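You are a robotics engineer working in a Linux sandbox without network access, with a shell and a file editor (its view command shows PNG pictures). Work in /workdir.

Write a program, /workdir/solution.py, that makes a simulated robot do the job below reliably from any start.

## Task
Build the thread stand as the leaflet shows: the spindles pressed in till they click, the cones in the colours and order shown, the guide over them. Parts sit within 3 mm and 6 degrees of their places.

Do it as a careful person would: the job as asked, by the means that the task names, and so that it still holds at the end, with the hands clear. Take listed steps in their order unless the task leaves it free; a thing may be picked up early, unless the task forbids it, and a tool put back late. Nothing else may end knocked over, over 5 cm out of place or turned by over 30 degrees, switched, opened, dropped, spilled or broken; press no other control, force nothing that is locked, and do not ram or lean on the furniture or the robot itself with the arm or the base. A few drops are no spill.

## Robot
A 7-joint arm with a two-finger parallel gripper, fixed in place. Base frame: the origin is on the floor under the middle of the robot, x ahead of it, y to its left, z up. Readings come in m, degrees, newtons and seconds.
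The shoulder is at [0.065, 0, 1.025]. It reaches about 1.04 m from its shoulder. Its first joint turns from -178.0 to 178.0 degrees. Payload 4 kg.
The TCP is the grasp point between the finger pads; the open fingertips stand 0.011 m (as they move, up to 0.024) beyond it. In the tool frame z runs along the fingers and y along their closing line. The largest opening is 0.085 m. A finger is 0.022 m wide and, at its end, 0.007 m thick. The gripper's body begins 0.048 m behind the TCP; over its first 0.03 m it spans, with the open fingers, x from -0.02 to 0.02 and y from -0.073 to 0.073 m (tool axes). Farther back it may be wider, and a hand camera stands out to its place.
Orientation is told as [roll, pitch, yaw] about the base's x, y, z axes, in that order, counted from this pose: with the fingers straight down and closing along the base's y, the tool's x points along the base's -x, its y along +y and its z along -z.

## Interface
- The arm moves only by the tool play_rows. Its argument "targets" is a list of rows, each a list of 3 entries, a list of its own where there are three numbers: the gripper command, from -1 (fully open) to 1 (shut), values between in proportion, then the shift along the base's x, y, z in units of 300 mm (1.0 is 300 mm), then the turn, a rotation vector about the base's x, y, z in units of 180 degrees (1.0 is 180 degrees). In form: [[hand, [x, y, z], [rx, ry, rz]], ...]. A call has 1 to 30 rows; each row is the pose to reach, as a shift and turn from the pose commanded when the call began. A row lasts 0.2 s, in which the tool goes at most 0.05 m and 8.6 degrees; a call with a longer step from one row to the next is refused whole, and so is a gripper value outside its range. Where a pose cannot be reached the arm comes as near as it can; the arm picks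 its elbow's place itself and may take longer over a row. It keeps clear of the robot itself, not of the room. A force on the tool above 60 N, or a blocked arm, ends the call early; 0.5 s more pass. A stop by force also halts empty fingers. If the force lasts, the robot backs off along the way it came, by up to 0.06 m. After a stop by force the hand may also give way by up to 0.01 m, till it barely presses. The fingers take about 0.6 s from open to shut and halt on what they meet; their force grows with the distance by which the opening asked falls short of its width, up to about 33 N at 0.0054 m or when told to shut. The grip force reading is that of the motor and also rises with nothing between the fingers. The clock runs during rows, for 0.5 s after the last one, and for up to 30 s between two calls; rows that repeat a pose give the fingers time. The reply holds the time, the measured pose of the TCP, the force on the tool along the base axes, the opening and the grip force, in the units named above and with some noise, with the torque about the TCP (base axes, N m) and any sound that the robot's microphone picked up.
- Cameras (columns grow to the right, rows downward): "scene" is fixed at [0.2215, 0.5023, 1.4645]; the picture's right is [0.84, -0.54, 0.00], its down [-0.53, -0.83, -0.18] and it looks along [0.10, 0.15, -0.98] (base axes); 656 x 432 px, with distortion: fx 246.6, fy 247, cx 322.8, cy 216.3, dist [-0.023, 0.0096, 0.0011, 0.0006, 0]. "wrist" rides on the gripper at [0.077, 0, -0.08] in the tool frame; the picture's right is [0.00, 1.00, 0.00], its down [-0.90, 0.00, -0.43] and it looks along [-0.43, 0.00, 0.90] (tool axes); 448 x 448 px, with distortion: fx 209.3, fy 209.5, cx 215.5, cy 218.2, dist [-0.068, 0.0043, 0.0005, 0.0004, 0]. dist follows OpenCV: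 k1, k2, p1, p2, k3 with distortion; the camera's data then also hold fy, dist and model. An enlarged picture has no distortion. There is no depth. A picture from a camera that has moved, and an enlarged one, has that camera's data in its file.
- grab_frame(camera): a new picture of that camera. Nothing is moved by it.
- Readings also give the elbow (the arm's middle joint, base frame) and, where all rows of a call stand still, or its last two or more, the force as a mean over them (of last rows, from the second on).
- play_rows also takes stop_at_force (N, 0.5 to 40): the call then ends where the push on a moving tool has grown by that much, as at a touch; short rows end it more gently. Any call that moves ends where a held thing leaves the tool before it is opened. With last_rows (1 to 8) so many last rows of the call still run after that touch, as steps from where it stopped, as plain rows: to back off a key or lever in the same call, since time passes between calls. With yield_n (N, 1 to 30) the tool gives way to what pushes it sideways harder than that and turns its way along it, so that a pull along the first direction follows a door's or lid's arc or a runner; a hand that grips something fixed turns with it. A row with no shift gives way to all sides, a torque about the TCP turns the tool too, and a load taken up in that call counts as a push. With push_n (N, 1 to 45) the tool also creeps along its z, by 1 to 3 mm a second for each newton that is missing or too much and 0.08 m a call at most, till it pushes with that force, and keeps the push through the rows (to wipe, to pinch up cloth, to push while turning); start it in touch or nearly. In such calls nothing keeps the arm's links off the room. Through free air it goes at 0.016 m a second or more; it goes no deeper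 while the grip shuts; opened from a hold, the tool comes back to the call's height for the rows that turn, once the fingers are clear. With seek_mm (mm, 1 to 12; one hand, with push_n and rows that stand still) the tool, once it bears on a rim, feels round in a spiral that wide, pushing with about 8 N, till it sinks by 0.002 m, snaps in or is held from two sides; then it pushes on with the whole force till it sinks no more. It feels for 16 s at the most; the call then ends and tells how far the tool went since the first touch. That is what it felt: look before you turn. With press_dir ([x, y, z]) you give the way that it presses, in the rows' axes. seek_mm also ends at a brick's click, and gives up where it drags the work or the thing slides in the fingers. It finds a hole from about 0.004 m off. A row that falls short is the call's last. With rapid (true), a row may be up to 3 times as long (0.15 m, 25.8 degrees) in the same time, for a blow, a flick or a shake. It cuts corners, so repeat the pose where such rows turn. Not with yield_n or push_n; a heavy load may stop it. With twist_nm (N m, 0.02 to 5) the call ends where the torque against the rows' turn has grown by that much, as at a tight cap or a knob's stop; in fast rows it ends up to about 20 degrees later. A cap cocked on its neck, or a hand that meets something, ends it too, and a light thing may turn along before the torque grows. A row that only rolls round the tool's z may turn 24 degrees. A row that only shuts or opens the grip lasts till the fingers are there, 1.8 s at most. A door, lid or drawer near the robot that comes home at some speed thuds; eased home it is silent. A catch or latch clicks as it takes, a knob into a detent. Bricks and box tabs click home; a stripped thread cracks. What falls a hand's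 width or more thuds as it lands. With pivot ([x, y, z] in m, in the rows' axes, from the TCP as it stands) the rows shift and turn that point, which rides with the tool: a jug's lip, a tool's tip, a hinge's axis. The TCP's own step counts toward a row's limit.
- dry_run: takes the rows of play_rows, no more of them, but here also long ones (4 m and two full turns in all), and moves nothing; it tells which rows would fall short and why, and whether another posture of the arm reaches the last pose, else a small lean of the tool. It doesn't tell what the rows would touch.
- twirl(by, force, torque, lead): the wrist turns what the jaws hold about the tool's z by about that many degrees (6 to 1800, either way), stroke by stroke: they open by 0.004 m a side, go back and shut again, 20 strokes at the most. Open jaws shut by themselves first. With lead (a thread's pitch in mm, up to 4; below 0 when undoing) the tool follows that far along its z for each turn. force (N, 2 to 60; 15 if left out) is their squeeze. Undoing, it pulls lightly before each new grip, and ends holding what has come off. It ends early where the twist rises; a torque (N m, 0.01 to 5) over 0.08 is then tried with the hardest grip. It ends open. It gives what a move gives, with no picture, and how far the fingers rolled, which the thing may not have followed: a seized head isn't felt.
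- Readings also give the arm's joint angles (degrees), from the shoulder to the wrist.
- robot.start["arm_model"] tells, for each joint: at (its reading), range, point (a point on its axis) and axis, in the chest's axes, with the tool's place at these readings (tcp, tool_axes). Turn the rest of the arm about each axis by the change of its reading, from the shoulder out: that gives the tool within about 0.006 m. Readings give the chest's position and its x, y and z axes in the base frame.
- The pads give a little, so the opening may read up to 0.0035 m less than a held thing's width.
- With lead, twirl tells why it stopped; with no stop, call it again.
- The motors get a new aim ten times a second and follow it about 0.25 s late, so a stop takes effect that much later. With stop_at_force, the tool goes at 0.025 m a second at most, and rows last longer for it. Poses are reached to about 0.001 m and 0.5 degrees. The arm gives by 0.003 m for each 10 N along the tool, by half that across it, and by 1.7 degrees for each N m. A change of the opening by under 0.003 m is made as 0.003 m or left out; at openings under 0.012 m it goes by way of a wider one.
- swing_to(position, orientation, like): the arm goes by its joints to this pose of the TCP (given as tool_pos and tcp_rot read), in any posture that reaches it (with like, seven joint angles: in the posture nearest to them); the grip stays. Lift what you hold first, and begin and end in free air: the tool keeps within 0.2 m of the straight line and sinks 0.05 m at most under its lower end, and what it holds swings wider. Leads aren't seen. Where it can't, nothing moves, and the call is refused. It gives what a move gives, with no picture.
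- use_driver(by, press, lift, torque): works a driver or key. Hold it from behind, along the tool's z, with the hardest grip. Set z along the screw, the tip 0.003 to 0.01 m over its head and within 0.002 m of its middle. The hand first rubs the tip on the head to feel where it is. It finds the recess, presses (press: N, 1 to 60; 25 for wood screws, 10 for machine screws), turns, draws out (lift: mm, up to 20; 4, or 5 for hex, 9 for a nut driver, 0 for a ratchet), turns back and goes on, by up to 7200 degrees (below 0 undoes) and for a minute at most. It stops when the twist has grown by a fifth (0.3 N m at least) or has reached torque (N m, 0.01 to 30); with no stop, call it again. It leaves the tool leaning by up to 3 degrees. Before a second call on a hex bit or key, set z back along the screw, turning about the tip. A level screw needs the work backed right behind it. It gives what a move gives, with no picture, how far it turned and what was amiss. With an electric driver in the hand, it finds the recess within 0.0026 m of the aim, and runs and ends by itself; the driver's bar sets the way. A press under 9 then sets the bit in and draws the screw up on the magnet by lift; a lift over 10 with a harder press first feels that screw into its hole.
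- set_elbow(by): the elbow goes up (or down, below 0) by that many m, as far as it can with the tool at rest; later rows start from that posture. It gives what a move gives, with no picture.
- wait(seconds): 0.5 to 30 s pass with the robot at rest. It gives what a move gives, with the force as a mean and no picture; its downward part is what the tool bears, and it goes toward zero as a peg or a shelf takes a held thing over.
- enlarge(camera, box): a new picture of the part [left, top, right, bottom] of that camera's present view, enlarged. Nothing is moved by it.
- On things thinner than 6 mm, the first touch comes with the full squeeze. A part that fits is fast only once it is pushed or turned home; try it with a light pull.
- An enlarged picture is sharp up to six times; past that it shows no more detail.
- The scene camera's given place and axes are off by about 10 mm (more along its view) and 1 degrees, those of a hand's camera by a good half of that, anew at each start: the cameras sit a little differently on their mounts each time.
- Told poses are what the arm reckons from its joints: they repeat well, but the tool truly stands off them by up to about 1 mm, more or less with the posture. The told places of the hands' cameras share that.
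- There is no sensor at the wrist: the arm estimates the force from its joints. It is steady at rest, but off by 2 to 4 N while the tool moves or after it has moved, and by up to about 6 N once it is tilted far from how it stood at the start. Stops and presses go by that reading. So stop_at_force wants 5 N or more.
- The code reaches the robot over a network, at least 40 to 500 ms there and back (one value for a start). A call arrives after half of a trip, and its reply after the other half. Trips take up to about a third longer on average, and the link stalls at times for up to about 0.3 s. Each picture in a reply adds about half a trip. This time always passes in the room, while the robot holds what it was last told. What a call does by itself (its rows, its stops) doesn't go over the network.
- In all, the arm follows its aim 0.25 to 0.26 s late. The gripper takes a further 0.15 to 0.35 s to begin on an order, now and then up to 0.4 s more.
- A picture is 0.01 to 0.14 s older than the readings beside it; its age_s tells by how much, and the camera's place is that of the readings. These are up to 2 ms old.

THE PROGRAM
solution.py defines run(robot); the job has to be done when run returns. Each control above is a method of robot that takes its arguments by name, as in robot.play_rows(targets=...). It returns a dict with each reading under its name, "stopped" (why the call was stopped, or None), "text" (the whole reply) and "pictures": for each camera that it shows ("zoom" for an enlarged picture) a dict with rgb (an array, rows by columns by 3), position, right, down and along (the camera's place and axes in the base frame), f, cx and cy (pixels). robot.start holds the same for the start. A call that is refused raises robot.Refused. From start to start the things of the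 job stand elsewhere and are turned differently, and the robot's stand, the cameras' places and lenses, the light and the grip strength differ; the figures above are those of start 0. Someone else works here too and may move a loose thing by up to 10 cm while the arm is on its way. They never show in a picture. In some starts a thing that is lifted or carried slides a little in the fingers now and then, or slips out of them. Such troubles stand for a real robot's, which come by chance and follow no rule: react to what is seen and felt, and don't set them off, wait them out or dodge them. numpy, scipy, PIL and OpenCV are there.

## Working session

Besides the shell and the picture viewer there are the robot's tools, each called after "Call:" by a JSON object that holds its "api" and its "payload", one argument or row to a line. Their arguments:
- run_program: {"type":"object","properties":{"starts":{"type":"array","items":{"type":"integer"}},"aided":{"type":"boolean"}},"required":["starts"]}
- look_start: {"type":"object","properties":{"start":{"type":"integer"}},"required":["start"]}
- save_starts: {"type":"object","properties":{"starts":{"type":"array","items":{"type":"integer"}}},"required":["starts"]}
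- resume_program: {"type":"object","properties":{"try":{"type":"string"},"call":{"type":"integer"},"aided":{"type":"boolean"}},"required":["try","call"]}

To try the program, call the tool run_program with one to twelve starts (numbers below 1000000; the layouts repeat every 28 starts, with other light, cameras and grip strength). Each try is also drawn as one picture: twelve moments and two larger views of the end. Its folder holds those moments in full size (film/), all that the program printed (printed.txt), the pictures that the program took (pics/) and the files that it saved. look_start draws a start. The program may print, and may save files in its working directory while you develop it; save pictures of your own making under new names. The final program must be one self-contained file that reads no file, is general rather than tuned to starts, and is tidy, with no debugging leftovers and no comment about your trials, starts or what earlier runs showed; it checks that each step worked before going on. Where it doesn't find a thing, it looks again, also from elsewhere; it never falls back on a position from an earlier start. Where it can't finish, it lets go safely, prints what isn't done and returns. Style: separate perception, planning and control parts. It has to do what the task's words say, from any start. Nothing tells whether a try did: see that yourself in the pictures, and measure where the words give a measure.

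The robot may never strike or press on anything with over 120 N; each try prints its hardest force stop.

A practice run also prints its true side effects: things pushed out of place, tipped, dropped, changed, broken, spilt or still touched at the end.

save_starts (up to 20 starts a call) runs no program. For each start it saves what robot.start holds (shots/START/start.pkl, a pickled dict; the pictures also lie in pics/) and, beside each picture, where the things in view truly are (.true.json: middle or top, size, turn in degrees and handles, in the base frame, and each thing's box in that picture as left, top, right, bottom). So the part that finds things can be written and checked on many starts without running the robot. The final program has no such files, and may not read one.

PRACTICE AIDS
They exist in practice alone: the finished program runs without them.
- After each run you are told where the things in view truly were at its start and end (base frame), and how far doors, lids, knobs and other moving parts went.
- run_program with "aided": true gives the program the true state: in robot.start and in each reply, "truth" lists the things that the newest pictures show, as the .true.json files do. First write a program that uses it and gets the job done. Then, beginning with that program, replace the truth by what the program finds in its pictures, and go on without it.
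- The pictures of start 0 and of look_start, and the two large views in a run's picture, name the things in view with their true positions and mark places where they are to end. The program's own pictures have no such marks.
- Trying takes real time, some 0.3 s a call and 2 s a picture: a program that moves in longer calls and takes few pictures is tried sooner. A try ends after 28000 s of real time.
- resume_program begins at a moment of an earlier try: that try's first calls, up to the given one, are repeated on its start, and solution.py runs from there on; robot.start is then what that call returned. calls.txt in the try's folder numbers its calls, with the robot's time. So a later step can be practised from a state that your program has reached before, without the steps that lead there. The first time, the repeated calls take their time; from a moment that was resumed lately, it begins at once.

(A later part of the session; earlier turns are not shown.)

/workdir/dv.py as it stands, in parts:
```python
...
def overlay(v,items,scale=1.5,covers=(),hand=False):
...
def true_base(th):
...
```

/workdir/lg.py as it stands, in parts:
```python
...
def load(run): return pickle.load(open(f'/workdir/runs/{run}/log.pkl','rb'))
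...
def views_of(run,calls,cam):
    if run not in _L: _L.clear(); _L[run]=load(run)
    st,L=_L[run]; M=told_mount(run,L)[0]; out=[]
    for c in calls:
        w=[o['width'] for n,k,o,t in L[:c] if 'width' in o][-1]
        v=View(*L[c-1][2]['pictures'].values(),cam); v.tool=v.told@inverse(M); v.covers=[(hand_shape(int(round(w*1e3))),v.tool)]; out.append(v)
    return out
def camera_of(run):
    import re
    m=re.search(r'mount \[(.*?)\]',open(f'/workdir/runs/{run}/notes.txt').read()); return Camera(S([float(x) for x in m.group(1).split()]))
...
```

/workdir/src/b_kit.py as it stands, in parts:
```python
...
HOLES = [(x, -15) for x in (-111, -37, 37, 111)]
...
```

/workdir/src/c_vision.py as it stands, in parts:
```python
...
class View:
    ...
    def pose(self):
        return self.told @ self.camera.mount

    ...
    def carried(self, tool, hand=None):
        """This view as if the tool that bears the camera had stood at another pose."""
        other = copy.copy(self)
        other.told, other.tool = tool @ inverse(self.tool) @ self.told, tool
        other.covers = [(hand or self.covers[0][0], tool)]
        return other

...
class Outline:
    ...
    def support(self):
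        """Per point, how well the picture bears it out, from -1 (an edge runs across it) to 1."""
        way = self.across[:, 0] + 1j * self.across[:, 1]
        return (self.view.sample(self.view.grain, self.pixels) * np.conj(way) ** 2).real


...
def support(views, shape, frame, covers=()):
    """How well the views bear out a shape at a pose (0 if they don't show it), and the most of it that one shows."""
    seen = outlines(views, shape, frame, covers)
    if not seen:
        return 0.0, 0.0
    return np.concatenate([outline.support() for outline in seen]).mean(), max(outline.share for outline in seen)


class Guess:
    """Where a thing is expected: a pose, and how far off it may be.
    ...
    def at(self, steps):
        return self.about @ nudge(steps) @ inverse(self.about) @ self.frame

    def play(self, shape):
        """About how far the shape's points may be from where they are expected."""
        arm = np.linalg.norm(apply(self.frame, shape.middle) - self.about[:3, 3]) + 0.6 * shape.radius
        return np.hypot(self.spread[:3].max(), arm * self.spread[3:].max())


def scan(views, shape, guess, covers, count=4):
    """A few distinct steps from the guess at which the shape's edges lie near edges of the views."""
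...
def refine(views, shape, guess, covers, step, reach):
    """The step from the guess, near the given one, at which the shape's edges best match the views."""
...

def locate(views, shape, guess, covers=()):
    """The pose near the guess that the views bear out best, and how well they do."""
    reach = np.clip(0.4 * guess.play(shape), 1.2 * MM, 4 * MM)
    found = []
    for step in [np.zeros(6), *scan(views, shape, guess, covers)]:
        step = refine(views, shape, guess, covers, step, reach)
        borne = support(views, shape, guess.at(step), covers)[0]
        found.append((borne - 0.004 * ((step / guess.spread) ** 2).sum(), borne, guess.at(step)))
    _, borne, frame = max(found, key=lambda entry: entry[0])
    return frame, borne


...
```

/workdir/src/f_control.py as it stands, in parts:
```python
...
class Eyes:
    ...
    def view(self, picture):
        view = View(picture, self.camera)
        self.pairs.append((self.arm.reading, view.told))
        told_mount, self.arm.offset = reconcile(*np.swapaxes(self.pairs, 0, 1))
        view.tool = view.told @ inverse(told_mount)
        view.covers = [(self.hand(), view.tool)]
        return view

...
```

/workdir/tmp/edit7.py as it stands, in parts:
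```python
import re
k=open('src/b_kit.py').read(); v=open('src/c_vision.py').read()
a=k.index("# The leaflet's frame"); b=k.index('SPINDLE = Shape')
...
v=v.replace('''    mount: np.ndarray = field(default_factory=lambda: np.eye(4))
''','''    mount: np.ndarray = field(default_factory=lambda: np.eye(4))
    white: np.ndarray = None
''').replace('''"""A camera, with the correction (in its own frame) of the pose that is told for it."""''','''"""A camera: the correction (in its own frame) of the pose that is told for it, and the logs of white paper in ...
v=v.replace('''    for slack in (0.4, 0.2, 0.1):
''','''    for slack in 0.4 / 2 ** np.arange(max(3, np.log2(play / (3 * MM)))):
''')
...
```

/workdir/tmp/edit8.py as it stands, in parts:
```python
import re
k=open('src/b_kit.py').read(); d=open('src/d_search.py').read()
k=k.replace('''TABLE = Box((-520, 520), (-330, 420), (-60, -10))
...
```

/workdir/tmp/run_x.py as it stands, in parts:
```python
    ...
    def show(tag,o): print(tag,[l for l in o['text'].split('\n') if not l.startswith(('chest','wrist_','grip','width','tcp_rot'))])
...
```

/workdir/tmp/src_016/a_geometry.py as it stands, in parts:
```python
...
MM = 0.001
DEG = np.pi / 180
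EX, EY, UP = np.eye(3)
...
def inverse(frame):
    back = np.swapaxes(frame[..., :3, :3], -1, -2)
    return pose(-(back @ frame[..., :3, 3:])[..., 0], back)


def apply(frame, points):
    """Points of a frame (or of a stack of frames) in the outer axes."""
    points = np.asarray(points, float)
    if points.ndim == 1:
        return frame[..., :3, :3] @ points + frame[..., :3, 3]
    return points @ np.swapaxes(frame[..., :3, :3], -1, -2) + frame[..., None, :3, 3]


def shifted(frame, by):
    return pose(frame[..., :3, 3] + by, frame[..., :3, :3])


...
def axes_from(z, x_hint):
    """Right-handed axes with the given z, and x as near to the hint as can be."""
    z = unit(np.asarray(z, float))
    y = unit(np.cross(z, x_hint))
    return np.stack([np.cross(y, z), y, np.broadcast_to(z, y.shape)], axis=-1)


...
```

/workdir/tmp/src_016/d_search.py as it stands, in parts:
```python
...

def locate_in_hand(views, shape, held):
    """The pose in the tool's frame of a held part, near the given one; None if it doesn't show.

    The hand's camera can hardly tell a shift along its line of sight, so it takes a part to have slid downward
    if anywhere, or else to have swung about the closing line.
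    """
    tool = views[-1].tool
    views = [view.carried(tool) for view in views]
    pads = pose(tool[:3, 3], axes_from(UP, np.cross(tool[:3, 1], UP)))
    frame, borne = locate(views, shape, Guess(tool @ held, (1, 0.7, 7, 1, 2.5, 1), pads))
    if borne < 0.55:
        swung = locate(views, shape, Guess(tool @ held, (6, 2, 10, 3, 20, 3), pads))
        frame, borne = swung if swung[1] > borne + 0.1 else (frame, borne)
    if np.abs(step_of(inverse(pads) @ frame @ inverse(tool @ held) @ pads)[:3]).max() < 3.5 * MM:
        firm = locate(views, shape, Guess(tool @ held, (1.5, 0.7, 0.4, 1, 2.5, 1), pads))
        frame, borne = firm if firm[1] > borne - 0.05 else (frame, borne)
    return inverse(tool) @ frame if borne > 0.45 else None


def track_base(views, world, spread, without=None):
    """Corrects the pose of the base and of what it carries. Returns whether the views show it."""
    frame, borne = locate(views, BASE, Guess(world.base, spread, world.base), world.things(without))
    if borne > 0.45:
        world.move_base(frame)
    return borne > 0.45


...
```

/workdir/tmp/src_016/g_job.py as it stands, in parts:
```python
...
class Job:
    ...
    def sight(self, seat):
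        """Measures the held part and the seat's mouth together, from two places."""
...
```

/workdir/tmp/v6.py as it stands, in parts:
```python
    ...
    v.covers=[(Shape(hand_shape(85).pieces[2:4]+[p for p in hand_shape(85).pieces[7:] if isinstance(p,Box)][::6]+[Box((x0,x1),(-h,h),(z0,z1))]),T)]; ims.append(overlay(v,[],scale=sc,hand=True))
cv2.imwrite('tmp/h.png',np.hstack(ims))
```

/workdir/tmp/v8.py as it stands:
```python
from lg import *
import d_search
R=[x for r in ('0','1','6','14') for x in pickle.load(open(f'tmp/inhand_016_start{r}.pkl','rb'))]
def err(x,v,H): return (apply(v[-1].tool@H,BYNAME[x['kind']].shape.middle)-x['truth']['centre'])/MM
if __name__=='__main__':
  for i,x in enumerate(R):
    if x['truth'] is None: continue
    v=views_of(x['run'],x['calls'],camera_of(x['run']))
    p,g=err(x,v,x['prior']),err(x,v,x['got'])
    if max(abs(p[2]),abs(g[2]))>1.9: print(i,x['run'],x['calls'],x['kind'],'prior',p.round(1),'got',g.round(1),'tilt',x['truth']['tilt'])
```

```bash
cd /workdir && cat > tmp/v9.py <<'E'
sys_path=__import__('sys').path.append('tmp')
from v8 import *
ims=[]
for i in map(int,sys.argv[1:]):
    x=R[i]; v=views_of(x['run'],x['calls'],camera_of(x['run'])); sh=BYNAME[x['kind']].shape
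    H=x['prior']; e=err(x,v,H); T=v[-1].tool@H; Tt=shifted(T,-e*MM*UP)
    im=overlay(v[-1],[(sh,T)],scale=1.0); 
    ims+=[cv2.resize(overlay(v[-1],[],scale=1.),(448,448)),cv2.resize(overlay(v[-1],[(sh,Tt)],scale=1.),(448,448))]
    vv=[u.carried(v[-1].tool) for u in v]; tool=v[-1].tool
    pads=pose(tool[:3,3],axes_from(UP,np.cross(tool[:3,1],UP)))
    g=Guess(T,(1,.7,7,1,2.5,1),pads)
    print(i,'true dz',-e[2].round(1),v[-1].size)
    for dz in range(3,-19,-3):
        s=refine(vv,sh,g,(),np.r_[0,0,dz*MM,0,0,0],2.5*MM); print('  ',dz,(s/np.repeat([MM,DEG],3)).round(1),'%.3f'%support(vv,sh,g.at(s))[0])
cv2.imwrite('tmp/h.png',np.vstack([np.hstack(ims[k:k+4]) for k in range(0,len(ims),4)]))
E
./py tmp/v9.py 6 10 11 92
```

```text
6 true dz -0.9 [448 448]
   3 [ 1.  -0.1  2.2  0.1 -0.4  0. ] 0.656
   0 [ 0.4 -0.1  2.2  0.1 -0.8  0. ] 0.538
   -3 [ 0.3  0.2 -2.3 -0.1 -1.2 -0. ] 0.449
   -6 [-0.1 -0.4 -5.5  0.3 -1.3  0.1] 0.416
   -9 [ -0.    0.3 -10.5  -0.1  -1.2  -0. ] 0.381
   -12 [ -0.    0.3 -10.5  -0.2  -1.2  -0. ] 0.379
   -15 [ -0.2   0.4 -12.8  -0.2  -1.4  -0.1] 0.335
   -18 [ -0.2   0.3 -14.2  -0.2  -1.5  -0. ] 0.351
10 true dz -12.3 [448 448]
   3 [ 0.2  0.3 -0.7  0.4 -0.4 -0. ] 0.484
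   0 [ 0.2  0.3 -0.9  0.4 -0.4 -0. ] 0.479
   -3 [ 0.4  0.  -5.4  0.4 -0.7 -0. ] 0.599
   -6 [ 0.6 -0.  -6.7  0.5 -0.8  0. ] 0.612
   -9 [ 0.2  0.2 -7.2  0.3 -1.  -0. ] 0.516
   -12 [ 0.1  0.3 -7.   0.2 -1.  -0. ] 0.507
   -15 [  0.    0.4 -10.6   0.2  -1.4  -0. ] 0.452
   -18 [ -0.3  -0.2 -12.6   0.5  -1.6   0. ] 0.408
11 true dz -12.0 [448 448]
   3 [ 0.3 -0.4  1.  -0.1  0.5  0.1] 0.519
   0 [ 0.3 -0.3 -3.4 -0.3  0.2  0. ] 0.632
   -3 [ 0.4 -0.2 -3.8 -0.4  0.2  0. ] 0.670
   -6 [ 0.3 -0.4 -4.5 -0.2  0.   0.1] 0.567
   -9 [ 0.1 -0.3 -6.3 -0.3 -0.2  0. ] 0.579
   -12 [-0.  -0.3 -9.6 -0.3 -0.5  0. ] 0.520
   -15 [ -0.5  -0.2 -13.   -0.4  -1.1   0. ] 0.558
   -18 [ -0.8  -0.3 -17.2  -0.4  -1.5   0. ] 0.642
92 true dz -2.8 [448 448]
   3 [ 0.4 -0.4  1.6  0.1  0.2  0. ] 0.496
   0 [ 0.2 -0.5 -1.5  0.2 -0.1  0.1] 0.662
   -3 [ 0.2 -0.5 -1.5  0.2 -0.1  0.1] 0.661
   -6 [-0.1 -0.3 -4.4  0.1 -0.5  0. ] 0.509
   -9 [-0.1 -0.3 -4.4  0.1 -0.5  0. ] 0.514
   -12 [ -0.5  -0.  -10.2  -0.   -1.2   0. ] 0.409
   -15 [ -0.7  -0.1 -13.8   0.   -1.7   0. ] 0.443
   -18 [ -0.7  -0.1 -15.4   0.   -1.8   0. ] 0.467
```

View /workdir/tmp/h.png

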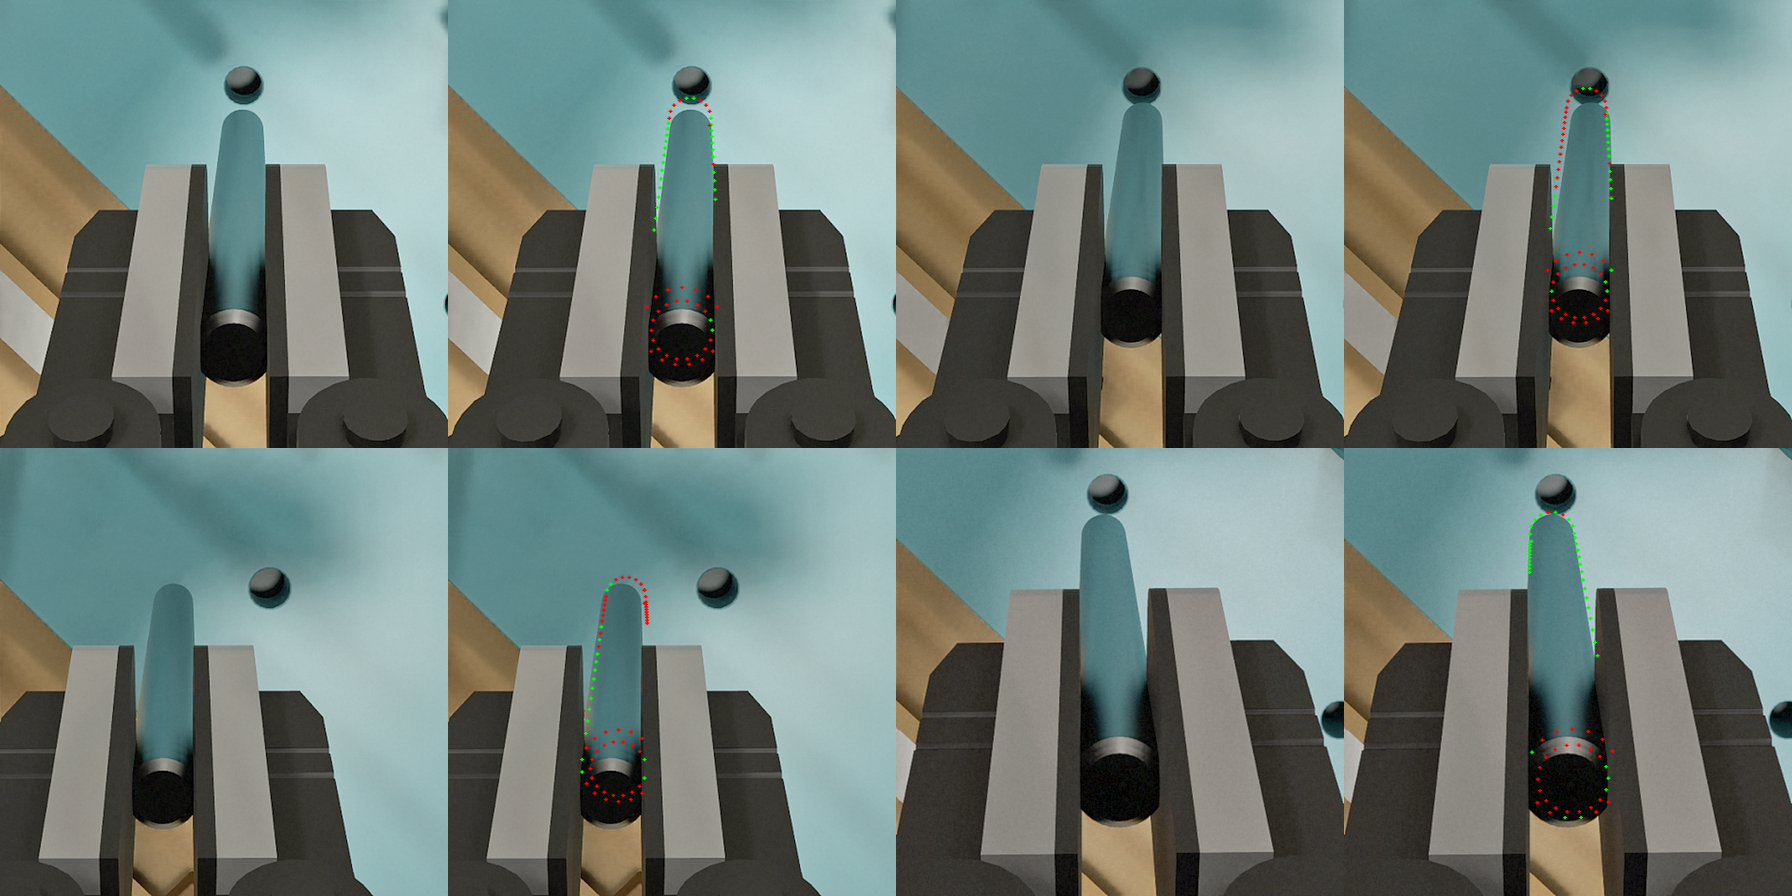

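```bash
cd /workdir && python3 - <<'E'
def sub(path,old,new,count=1):
    s=open(path).read(); assert s.count(old)>=1,(path,old); open(path,'w').write(s.replace(old,new,count))
sub('src/c_vision.py','''def locate(views, shape, guess, covers=()):
    """The pose near the guess that the views bear out best, and how well they do."""
    reach = np.clip(0.4 * guess.play(shape), 1.2 * MM, 4 * MM)
    found = []
    for step in [np.zeros(6), *scan(views, shape, guess, covers)]:
''','''def locate(views, shape, guess, covers=(), starts=()):
    """The pose near the guess that the views bear out best, and how well they do. starts: more steps to try."""
    reach = np.clip(0.4 * guess.play(shape), 1.2 * MM, 4 * MM)
    found = []
    for step in [np.zeros(6), *starts, *scan(views, shape, guess, covers)]:
''')
s=open('src/d_search.py').read()
a=s.index('def locate_in_hand'); b=s.index('def track_base')
s=s[:a]+'''def locate_in_hand(views, shape, held, just_gripped=False):
    """The pose in the tool's frame of a held part, near the given one; None if it doesn't show.

    The hand's camera can hardly tell a shift along its line of sight. So a part counts as being at the height at
    which it rested when just gripped, and later as having slid straight down if at all, or swung about the pads.
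    """
    tool = views[-1].tool
    views, expected = [view.carried(tool) for view in views], tool @ held
    pads = pose(tool[:3, 3], axes_from(UP, np.cross(tool[:3, 1], UP)))
    if just_gripped:
        frame, borne = locate(views, shape, Guess(expected, (1.5, 0.7, 0.3, 1, 2, 1), pads))
    else:
        slides = np.outer([-4, -8, -12, -16], np.r_[UP, 0, 0, 0]) * MM
        frame, borne = locate(views, shape, Guess(expected, (0.25, 0.4, 7, 0.7, 2, 0.7), pads), starts=slides)
    if borne < 0.55:
        swung = locate(views, shape, Guess(expected, (6, 2, 10, 3, 20, 3), pads))
        frame, borne = swung if swung[1] > borne + 0.1 else (frame, borne)
    return inverse(tool) @ frame if borne > 0.45 else None


'''+s[b:]
open('src/d_search.py','w').write(s)
E
cat > tmp/v10.py <<'E'
__import__('sys').path.append('tmp')
from v8 import *
rng=np.random.default_rng(0); part=int(sys.argv[1])
for i,x in enumerate(R):
    if x['truth'] is None or i%2!=part or (x['kind']in('spindle','cone holder') and i%3 and not 6<=i<=13): continue
    v=views_of(x['run'],x['calls'],camera_of(x['run'])); sh=BYNAME[x['kind']].shape; tool=v[-1].tool
    e=err(x,v,x['got']); H=inverse(tool)@shifted(tool@x['got'],-(e[2]-.7)*MM*UP)
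    vv=[u.carried(tool) for u in v]; pads=pose(tool[:3,3],axes_from(UP,np.cross(tool[:3,1],UP)))
    f,b=locate(vv,sh,Guess(tool@H,(3,.7,.2,1,2,1),pads),starts=np.outer([2,4,-2],np.r_[EX,0,0,0])*MM); out=[]; t=time.time()
    for s in (0,4,9,13):
        prior=inverse(tool)@shifted(f,UP*s*MM+pads[:3,0]*rng.normal()*.15*MM)
        g=locate_in_hand(v,sh,prior)
        out.append('None' if g is None else str(((tool@g-f)[:3,3]@pads[:3,:3]/MM).round(1)))
    print(i,x['run'][9:],x['calls'],x['kind'][:7],'%.2f'%b,*out,'%.1fs'%((time.time()-t)/4),flush=True)
E
./py tmp/v10.py 0 > tmp/a0.txt & ./py tmp/v10.py 1 > tmp/a1.txt; wait; sort -n tmp/a0.txt tmp/a1.txt
```

```text
0 0 [22, 23] spindle 0.67 [ 0.1  0.  -0.2] [ 0.  0. -0.] [ 0.1  0.  -0.3] [ 0.  0. -0.] 0.3s
3 0 [36, 38] spindle 0.77 [ 0.  0. -0.] [-0.   0.   0.1] [ 0.   0.  -0.1] [-0.   0.   0.1] 0.4s
6 0 [82, 83] spindle 0.68 [-0.   0.   0.1] [ 0.   0.  -0.2] [ 0.1  0.  -0.4] [ 0.   0.  -0.3] 0.3s
7 0 [85, 87] spindle 0.77 [-0.   0.   0.2] [-0.  0.  0.] [ 0.   0.  -0.3] [ 0.   0.  -0.1] 0.3s
8 0 [93, 94] spindle 0.65 [-0.   0.   0.1] [-0.1  0.   0.4] [-0.   0.   0.2] [-0.  0. -0.] 0.2s
9 0 [96, 98] spindle 0.78 [-0.   0.   0.1] [-0.1  0.   0.3] [-0.   0.   0.2] [-0.  0. -0.] 0.3s
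10 0 [111, 112] spindle 0.67 [-0.1  0.1  0.7] [-0.   0.   0.1] [-0.1  0.   0.5] [-0.1  0.1  0.3] 0.3s
11 0 [114, 116] spindle 0.78 [-0.1  0.   0.7] [-0.  0.  0.] [-0.1  0.   0.4] [-0.   0.   0.3] 0.4s
12 0 [122, 123] spindle 0.66 [-0.   0.   0.2] [-0.   0.   0.1] [ 0.   0.  -0.1] [ 0.   0.  -0.3] 0.3s
13 0 [125, 127] spindle 0.58 [-4.3  0.   1.4] [-4.3  0.   1. ] [-4.2  0.   0.3] [-4.1  0.  -0.3] 0.3s
15 0 [148, 149] spindle 0.66 [-0.2  0.2  0.1] [-0.1  0.1 -0.7] [-0.2  0.1  0.9] [-0.1  0.1  0.2] 0.3s
18 0 [171, 173] spindle 0.73 [-0.  0.  0.] [ 0.1 -0.  -0.5] [-0.   0.   0.3] [ 0.  0. -0.] 0.3s
21 0 [209, 210] cone ho 0.82 [ 0.  -0.  -0.1] [ 0.  -0.  -0.1] [-0. -0. -0.] [-0. -0. -0.] 0.3s
24 0 [223, 225] cone ho 0.90 [-0.  -0.  -0.3] [-0.  -0.  -0.3] [-0.  -0.  -0.3] [-0.  -0.  -0.2] 0.3s
27 0 [259, 260] cone ho 0.85 [ 0.  -0.   0.4] [ 0.  -0.   0.4] [ 0.  -0.   0.4] [ 0.  -0.   0.5] 0.3s
30 0 [289, 291] cone ho 0.94 [-0.  -0.   0.1] [ 0.  -0.   0.1] [-0.  -0.   0.1] [-0.  -0.   0.1] 0.3s
33 0 [324, 325] cone ho 0.85 [-0.  -0.   0.1] [ 0.  -0.   0.1] [-0.  -0.   0.1] [ 0.  -0.   0.1] 0.3s
36 1 [25, 27] spindle 0.73 [-0. -0. -0.] [ 0.  -0.  -0.2] [ 0.  -0.  -0.1] [ 0.  -0.  -0.1] 0.3s
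39 1 [57, 58] spindle 0.70 [-0.  -0.   0.1] [-0. -0. -0.] [-0.  -0.  -0.3] [ 0.  -0.  -0.5] 0.3s
42 1 [78, 80] spindle 0.64 [-0.1 -0.   0.3] [-0.1 -0.   0.5] [ 0.  -0.  -0.2] [ 0.1 -0.  -0.4] 0.3s
45 1 [112, 113] cone ho 0.82 [ 0.1  0.1 -0.4] [ 0.2  0.1 -0.5] [ 0.1  0.1 -0.5] [ 0.1  0.1 -0.4] 0.2s
48 1 [132, 134] cone ho 0.92 [-0.  0. -0.] [ 0.   0.  -0.1] [ 0.   0.  -0.1] [ 0.   0.  -0.1] 0.3s
51 1 [165] cone 0.86 [-0.  0.  0.] [-0.   0.   0.3] [ 0.  -0.  -0.2] [ 0.1 -0.  -0.2] 0.1s
52 1 [176] cone 0.83 [0.  0.1 0.3] [0.  0.1 0.5] [0.  0.  0.1] [0.1 0.  0. ] 0.1s
53 1 [187] cone 0.85 [ 0.  -0.  -0.3] [ 0.   0.  -0.1] [0.  0.1 0.4] [-0.   0.1  0.9] 0.1s
54 1 [198] cone 0.84 [ 0.  -0.  -0.5] [ 0.  -0.  -0.3] [0.  0.  0.2] [-0.   0.1  0.8] 0.1s
55 1 [211, 212] mast 0.73 [-0.1 -0.  -0.1] [-0.   0.  -0.1] [11.3  1.2 17.3] [-0.   0.  -0.1] 0.3s
56 1 [214, 216] mast 0.84 [0.3 0.  1.3] [0.5 0.  2.7] [1. 0. 5.] [1.3 0.  6.8] 0.3s
57 1 [228, 229] guide 0.76 [ 0.4 -0.1 -0.5] [ 0.4 -0.1 -0.4] [ 0.2 -0.1 -0.1] [ 0.2 -0.1 -0.1] 0.3s
58 1 [231, 233] guide 0.75 [ 0.4  0.2 -2. ] [ 0.4  0.2 -2. ] [-0.2  0.2 -1.3] [ 0.2  0.2 -1.7] 0.4s
59 1 [240, 241] guide 0.74 [-0.1  0.   0.1] [-0.1  0.   0.1] [ 0.1 -0.  -0.1] [-0.1  0.   0.1] 0.3s
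60 1 [243, 245] guide 0.71 [ 0.1  0.1 -0.5] [ 0.   0.1 -0.3] [ 0.2  0.1 -1. ] [ 0.1  0.1 -0.5] 0.4s
63 6 [40, 41] spindle 0.64 [ 0.5  0.  -0.3] [0.4 0.  0. ] [ 0.6 -0.  -0.5] [ 0.5  0.  -0.4] 0.3s
66 6 [61, 63] spindle 0.67 [ 0.1 -0.  -0.5] [ 0.1 -0.  -0.3] [ 0.2 -0.  -0.8] [ 0.1 -0.  -0.7] 0.3s
69 6 [94, 95] spindle 0.54 [ 0.1  0.  -0.3] [-0.2  0.   1.1] [ 0.  0. -0.] [-0.   0.   0.1] 0.4s
72 6 [108, 110] spindle 0.62 [ 0.1  0.  -0.4] [-0.1  0.   0.6] [ 0.   0.  -0.1] [ 0.1  0.  -0.3] 0.3s
75 6 [142, 143] cone ho 0.81 [-0.   0.  -0.8] [-0.1  0.  -0.6] [ 0.1  0.  -0.3] [-0.2 -0.  -0.5] 0.3s
78 6 [173, 175] cone ho 0.83 [ 0.4  0.1 -0.7] [ 0.2 -0.1 -0.4] [ 0.5  0.1 -0.2] [-0.1 -0.   0.1] 0.3s
81 6 [198, 199] cone ho 0.85 [ 0.1  0.1 -0. ] [ 0.1  0.1 -0.2] [ 0.1  0.1 -0. ] [ 0.2  0.1 -0.1] 0.3s
84 6 [218, 220] cone ho 0.88 [-0.1  0.   0.3] [0. 0. 0.] [-0.   0.   0.2] [ 0.4 -0.   0.3] 0.3s
87 6 [250] cone 0.84 [-0.   0.  -0.1] [-0.   0.   0.1] [-0.   0.   0.1] [-0.1  0.   0.2] 0.1s
88 6 [261] cone 0.74 [-0.   0.  -0.5] [-0.1 -0.  -0.3] [-0.1 -0.  -0.4] [-0.1 -0.  -0.3] 0.1s
89 6 [272] cone 0.84 [-0.   0.   0.1] [ 0.  -0.  -0.2] [ 0.  -0.  -0.2] [ 0.1 -0.  -0.2] 0.1s
90 14 [34, 35] spindle 0.66 [-0.3 -0.   0.4] [-0.2 -0.  -0.2] [-0.2 -0.  -0.1] [-0.1  0.  -0.3] 0.3s
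93 14 [55, 57] spindle 0.69 [-0.1 -0.   0.3] [-0.  -0.  -0.4] [-0.1 -0.   0.2] [-0.  -0.  -0.3] 0.3s
96 14 [81, 82] spindle 0.69 [-0.1  0.   0.3] [ 0.1  0.  -0.5] [-0.   0.   0.2] [ 0.1  0.  -0.4] 0.3s
99 14 [101, 103] spindle 0.62 [-0.  -0.   0.2] [-0.1 -0.   0.4] [-0.  -0.   0.1] [ 0.  -0.  -0.1] 0.4s
102 14 [134, 135] cone ho 0.82 [-0.  -0.   0.4] [-0.  -0.   0.5] [ 0.  -0.   0.4] [ 0.2 -0.   0.9] 0.3s
105 14 [154, 156] cone ho 0.92 [-0.  -0.   0.2] [-0.  -0.   0.3] [-0.   0.   0.3] [-0.   0.   0.3] 0.3s
108 14 [184] cone 0.77 [ 0.  -0.2  1. ] [ 0.1 -0.3  1.2] [ 0.1 -0.2  0.8] [ 0.1 -0.2  1. ] 0.1s
109 14 [195] cone 0.87 [ 0.  -0.1  1. ] [ 0.1 -0.1  1. ] [ 0.1 -0.1  1.1] [ 0.1 -0.1  1.5] 0.1s
110 14 [206] cone 0.87 [ 0.  -0.1  0.3] [0.  0.  0.3] [0.1 0.1 0.5] [ 0.  -0.   0.6] 0.1s
111 14 [217] cone 0.87 [-0.   0.1 -0.2] [-0.  0.  0.] [ 0.  -0.1  0.9] [ 0.  -0.   0.2] 0.1s
```

```bash
cd /workdir && cat > tmp/v11.py <<'E'
__import__('sys').path.append('tmp')
from v8 import *
ims=[]
for i in map(int,sys.argv[1:]):
    x=R[i]; v=views_of(x['run'],x['calls'],camera_of(x['run'])); sh=BYNAME[x['kind']].shape
    print(i,err(x,v,x['prior']).round(1),err(x,v,x['got']).round(1),fmt(inverse(x['prior'])@x['got']),x['truth'])
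    for u in v: ims.append(cv2.resize(overlay(u,[(sh,u.tool@x['got'])],scale=1.),(448,448)))
cv2.imwrite('tmp/h.png',np.vstack([np.hstack(ims[k:k+4]) for k in range(0,len(ims),4)]))
E
./py tmp/v11.py 55 56 57 58
```

```text
55 [-1.5 -1.5  0.5] [-1.  -0.9  0.5] [-0.59  0.8   0.02 -0.05  0.25  0.15] {'name': 'mast', 'centre': [0.42, 0.563, 0.96], 'size': [0.012, 0.012, 0.24], 'yaw': 45.0, 'tilt': 0, 'foot_top_z': [0.84, 1.08]}
56 [-1.3 -1.   1. ] [-1.6 -1.3  0.9] [ 0.09 -0.94 -0.07 -0.27 -0.05  0.  ] {'name': 'mast', 'centre': [0.436, 0.565, 0.928], 'size': [0.012, 0.012, 0.24], 'yaw': 45.0, 'tilt': 0, 'foot_top_z': [0.808, 1.048]}
57 [-1.1 -1.   0.3] [-0.7 -1.   0.7] [ 0.21  0.1  -0.06 -1.03  0.21 -0.03] {'name': 'thread guide', 'centre': [0.4, 0.542, 1.068], 'size': [0.25, 0.071, 0.028], 'yaw': -46.0, 'tilt': 0, 'foot_top_z': [1.054, 1.082]}
58 [-0.7 -1.   0.7] [-0.9 -1.5  0.3] [ 0.5  -0.37 -0.18  0.38 -1.35  0.07] {'name': 'thread guide', 'centre': [0.369, 0.542, 1.036], 'size': [0.25, 0.071, 0.028], 'yaw': -46.0, 'tilt': 1, 'foot_top_z': [1.021, 1.051]}
```

View /workdir/tmp/h.png

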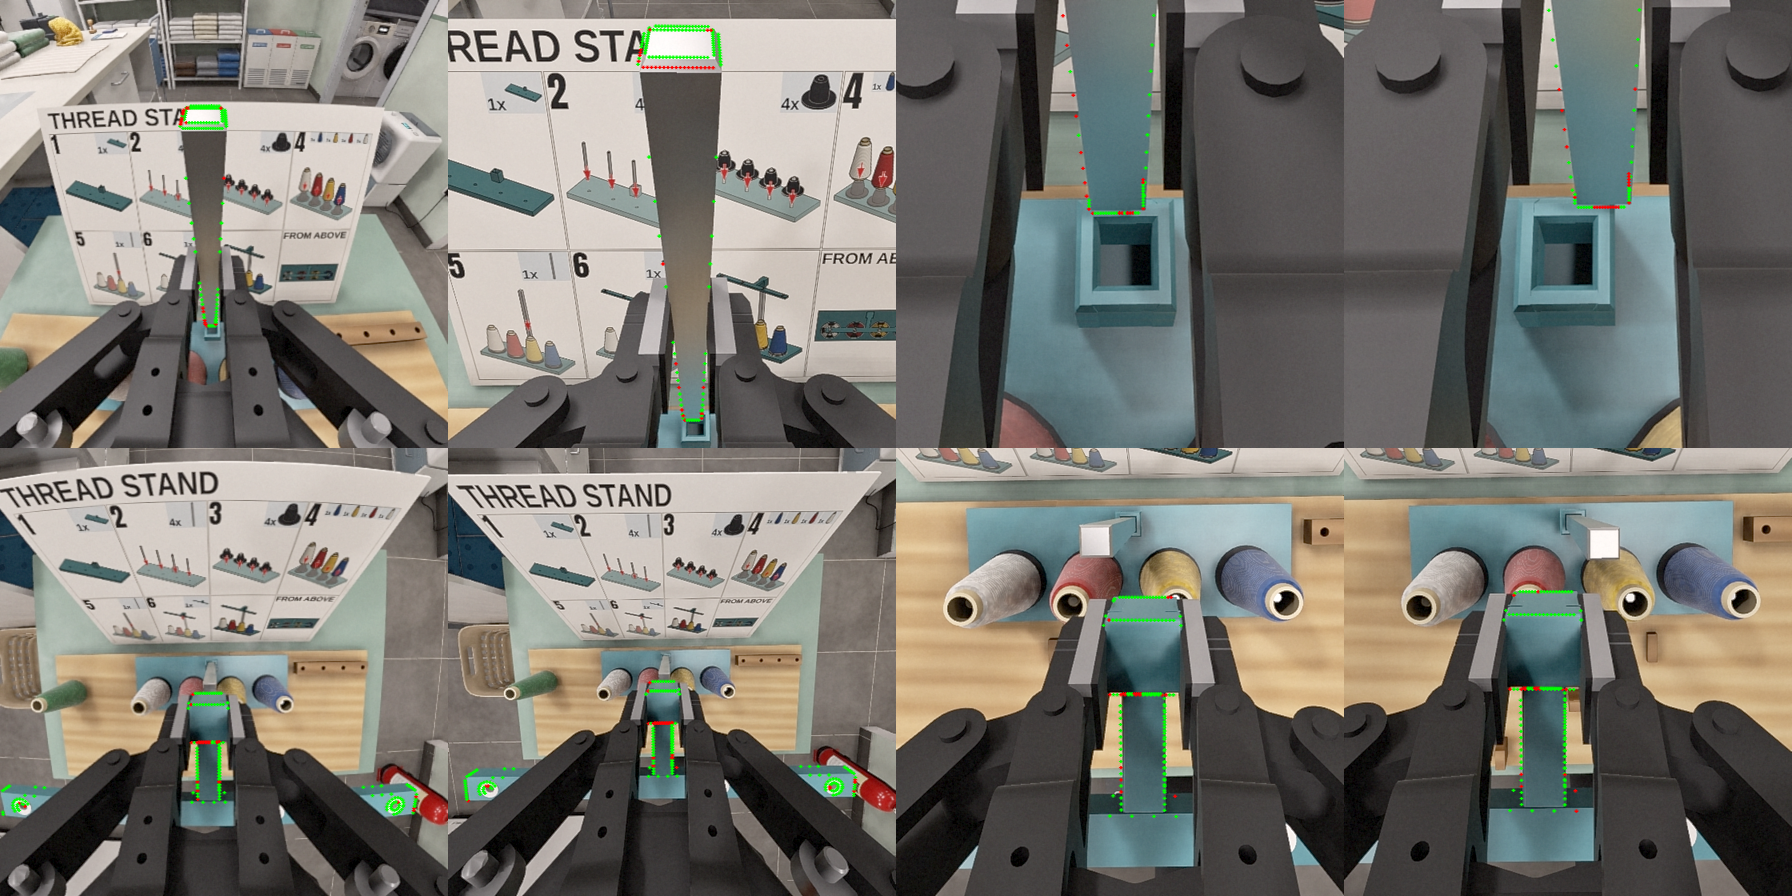

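```bash
cd /workdir && cat > endstate.py <<'E'
from lg import *
def last_truth(L):
    for n,k,o,t in L[::-1]:
        T=o.get('truth',[])
        if sum('cone' in t['name'] for t in T)>=7 and any('stand base' in t['name'] for t in T): return T
for run in sys.argv[1:]:
    st,L=load(run); T=last_truth(L)
    if not T: continue
    b=true_base(T); print(run)
    for name in ('spindle','holder','thread cone','mast','guide'):
        P=sorted([(apply(inverse(b),t['centre'])/MM).round(1).tolist()+[t['tilt']] for t in T if name in t['name']])
        print('  ',name,[ [round(p[0]-min(HOLES,key=lambda h:abs(h[0]-p[0]))[0],1),round(p[1]+15,1),p[2],p[3]] if name in('spindle','holder','thread cone') else p for p in P if abs(p[0])<150])
E
./py endstate.py 016_start0 016_start1 016_start6 016_start14 015_start3
```

```text
016_start0
   spindle [[0.0, 0.2, 60.0, 0], [-0.5, 0.2, 60.0, 0], [-0.2, -0.6, 60.0, 0], [0.0, 0.2, 60.0, 0]]
   holder [[-1.4, 0.2, 38.0, 0], [-0.5, 0.2, 38.0, 0], [-0.7, -0.6, 38.0, 0], [31.8, -120.8, 20.0, 0]]
   thread cone []
   mast [[-0.0, -91.9, 14.0, 90]]
   guide [[-0.0, -166.9, 20.0, 0]]
016_start1
   spindle [[0.0, 0.2, 60.0, 0], [0.2, -0.6, 60.0, 0], [0.5, 0.2, 60.0, 0], [0.0, 0.2, 60.0, 0]]
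   holder [[0.0, 0.2, 38.0, 0], [-0.5, 0.2, 38.0, 0], [0.5, -1.3, 38.0, 0], [0.0, 0.2, 38.0, 0]]
   thread cone [[0.7, -0.6, 77.0, 0], [0.9, 0.2, 77.0, 0], [0.5, -1.3, 77.0, 0], [2.1, -0.6, 77.0, 0]]
   mast [[-0.0, 35.4, 138.0, 1]]
   guide [[0.0, 7.1, 251.0, 4]]
016_start6
   spindle [[0.0, 0.2, 60.0, 0], [0.2, -0.6, 60.0, 0], [-0.2, -0.6, 60.0, 0], [-0.7, -0.6, 60.0, 0]]
   holder [[0.0, 0.2, 38.0, 0], [-0.5, 0.2, 38.0, 0], [-0.9, 0.2, 38.0, 0], [-0.7, -0.6, 38.0, 0]]
   thread cone [[1.4, 0.2, 77.0, 0], [0.5, 0.2, 77.0, 0], [1.4, 0.2, 77.0, 0]]
   mast [[-0.7, -92.6, 14.0, 90]]
   guide [[-3.5, -187.4, 7.0, 21]]
016_start14
   spindle [[0.7, -0.6, 60.0, 0], [0.9, 0.2, 60.0, 0], [0.5, 0.2, 60.0, 0], [0.7, -0.6, 60.0, 0]]
   holder [[0.0, 0.2, 38.0, 0], [0.2, -0.6, 38.0, 0], [-0.2, -0.6, 38.0, 0], [0.0, 0.2, 38.0, 0]]
   thread cone [[0.0, -1.3, 77.0, 0], [0.2, -0.6, 77.0, 0], [1.2, -0.6, 77.0, 0], [1.4, -1.3, 77.0, 0]]
   mast [[1.4, -100.4, 14.0, 90]]
   guide [[45.3, -172.5, 18.0, 6]]
```

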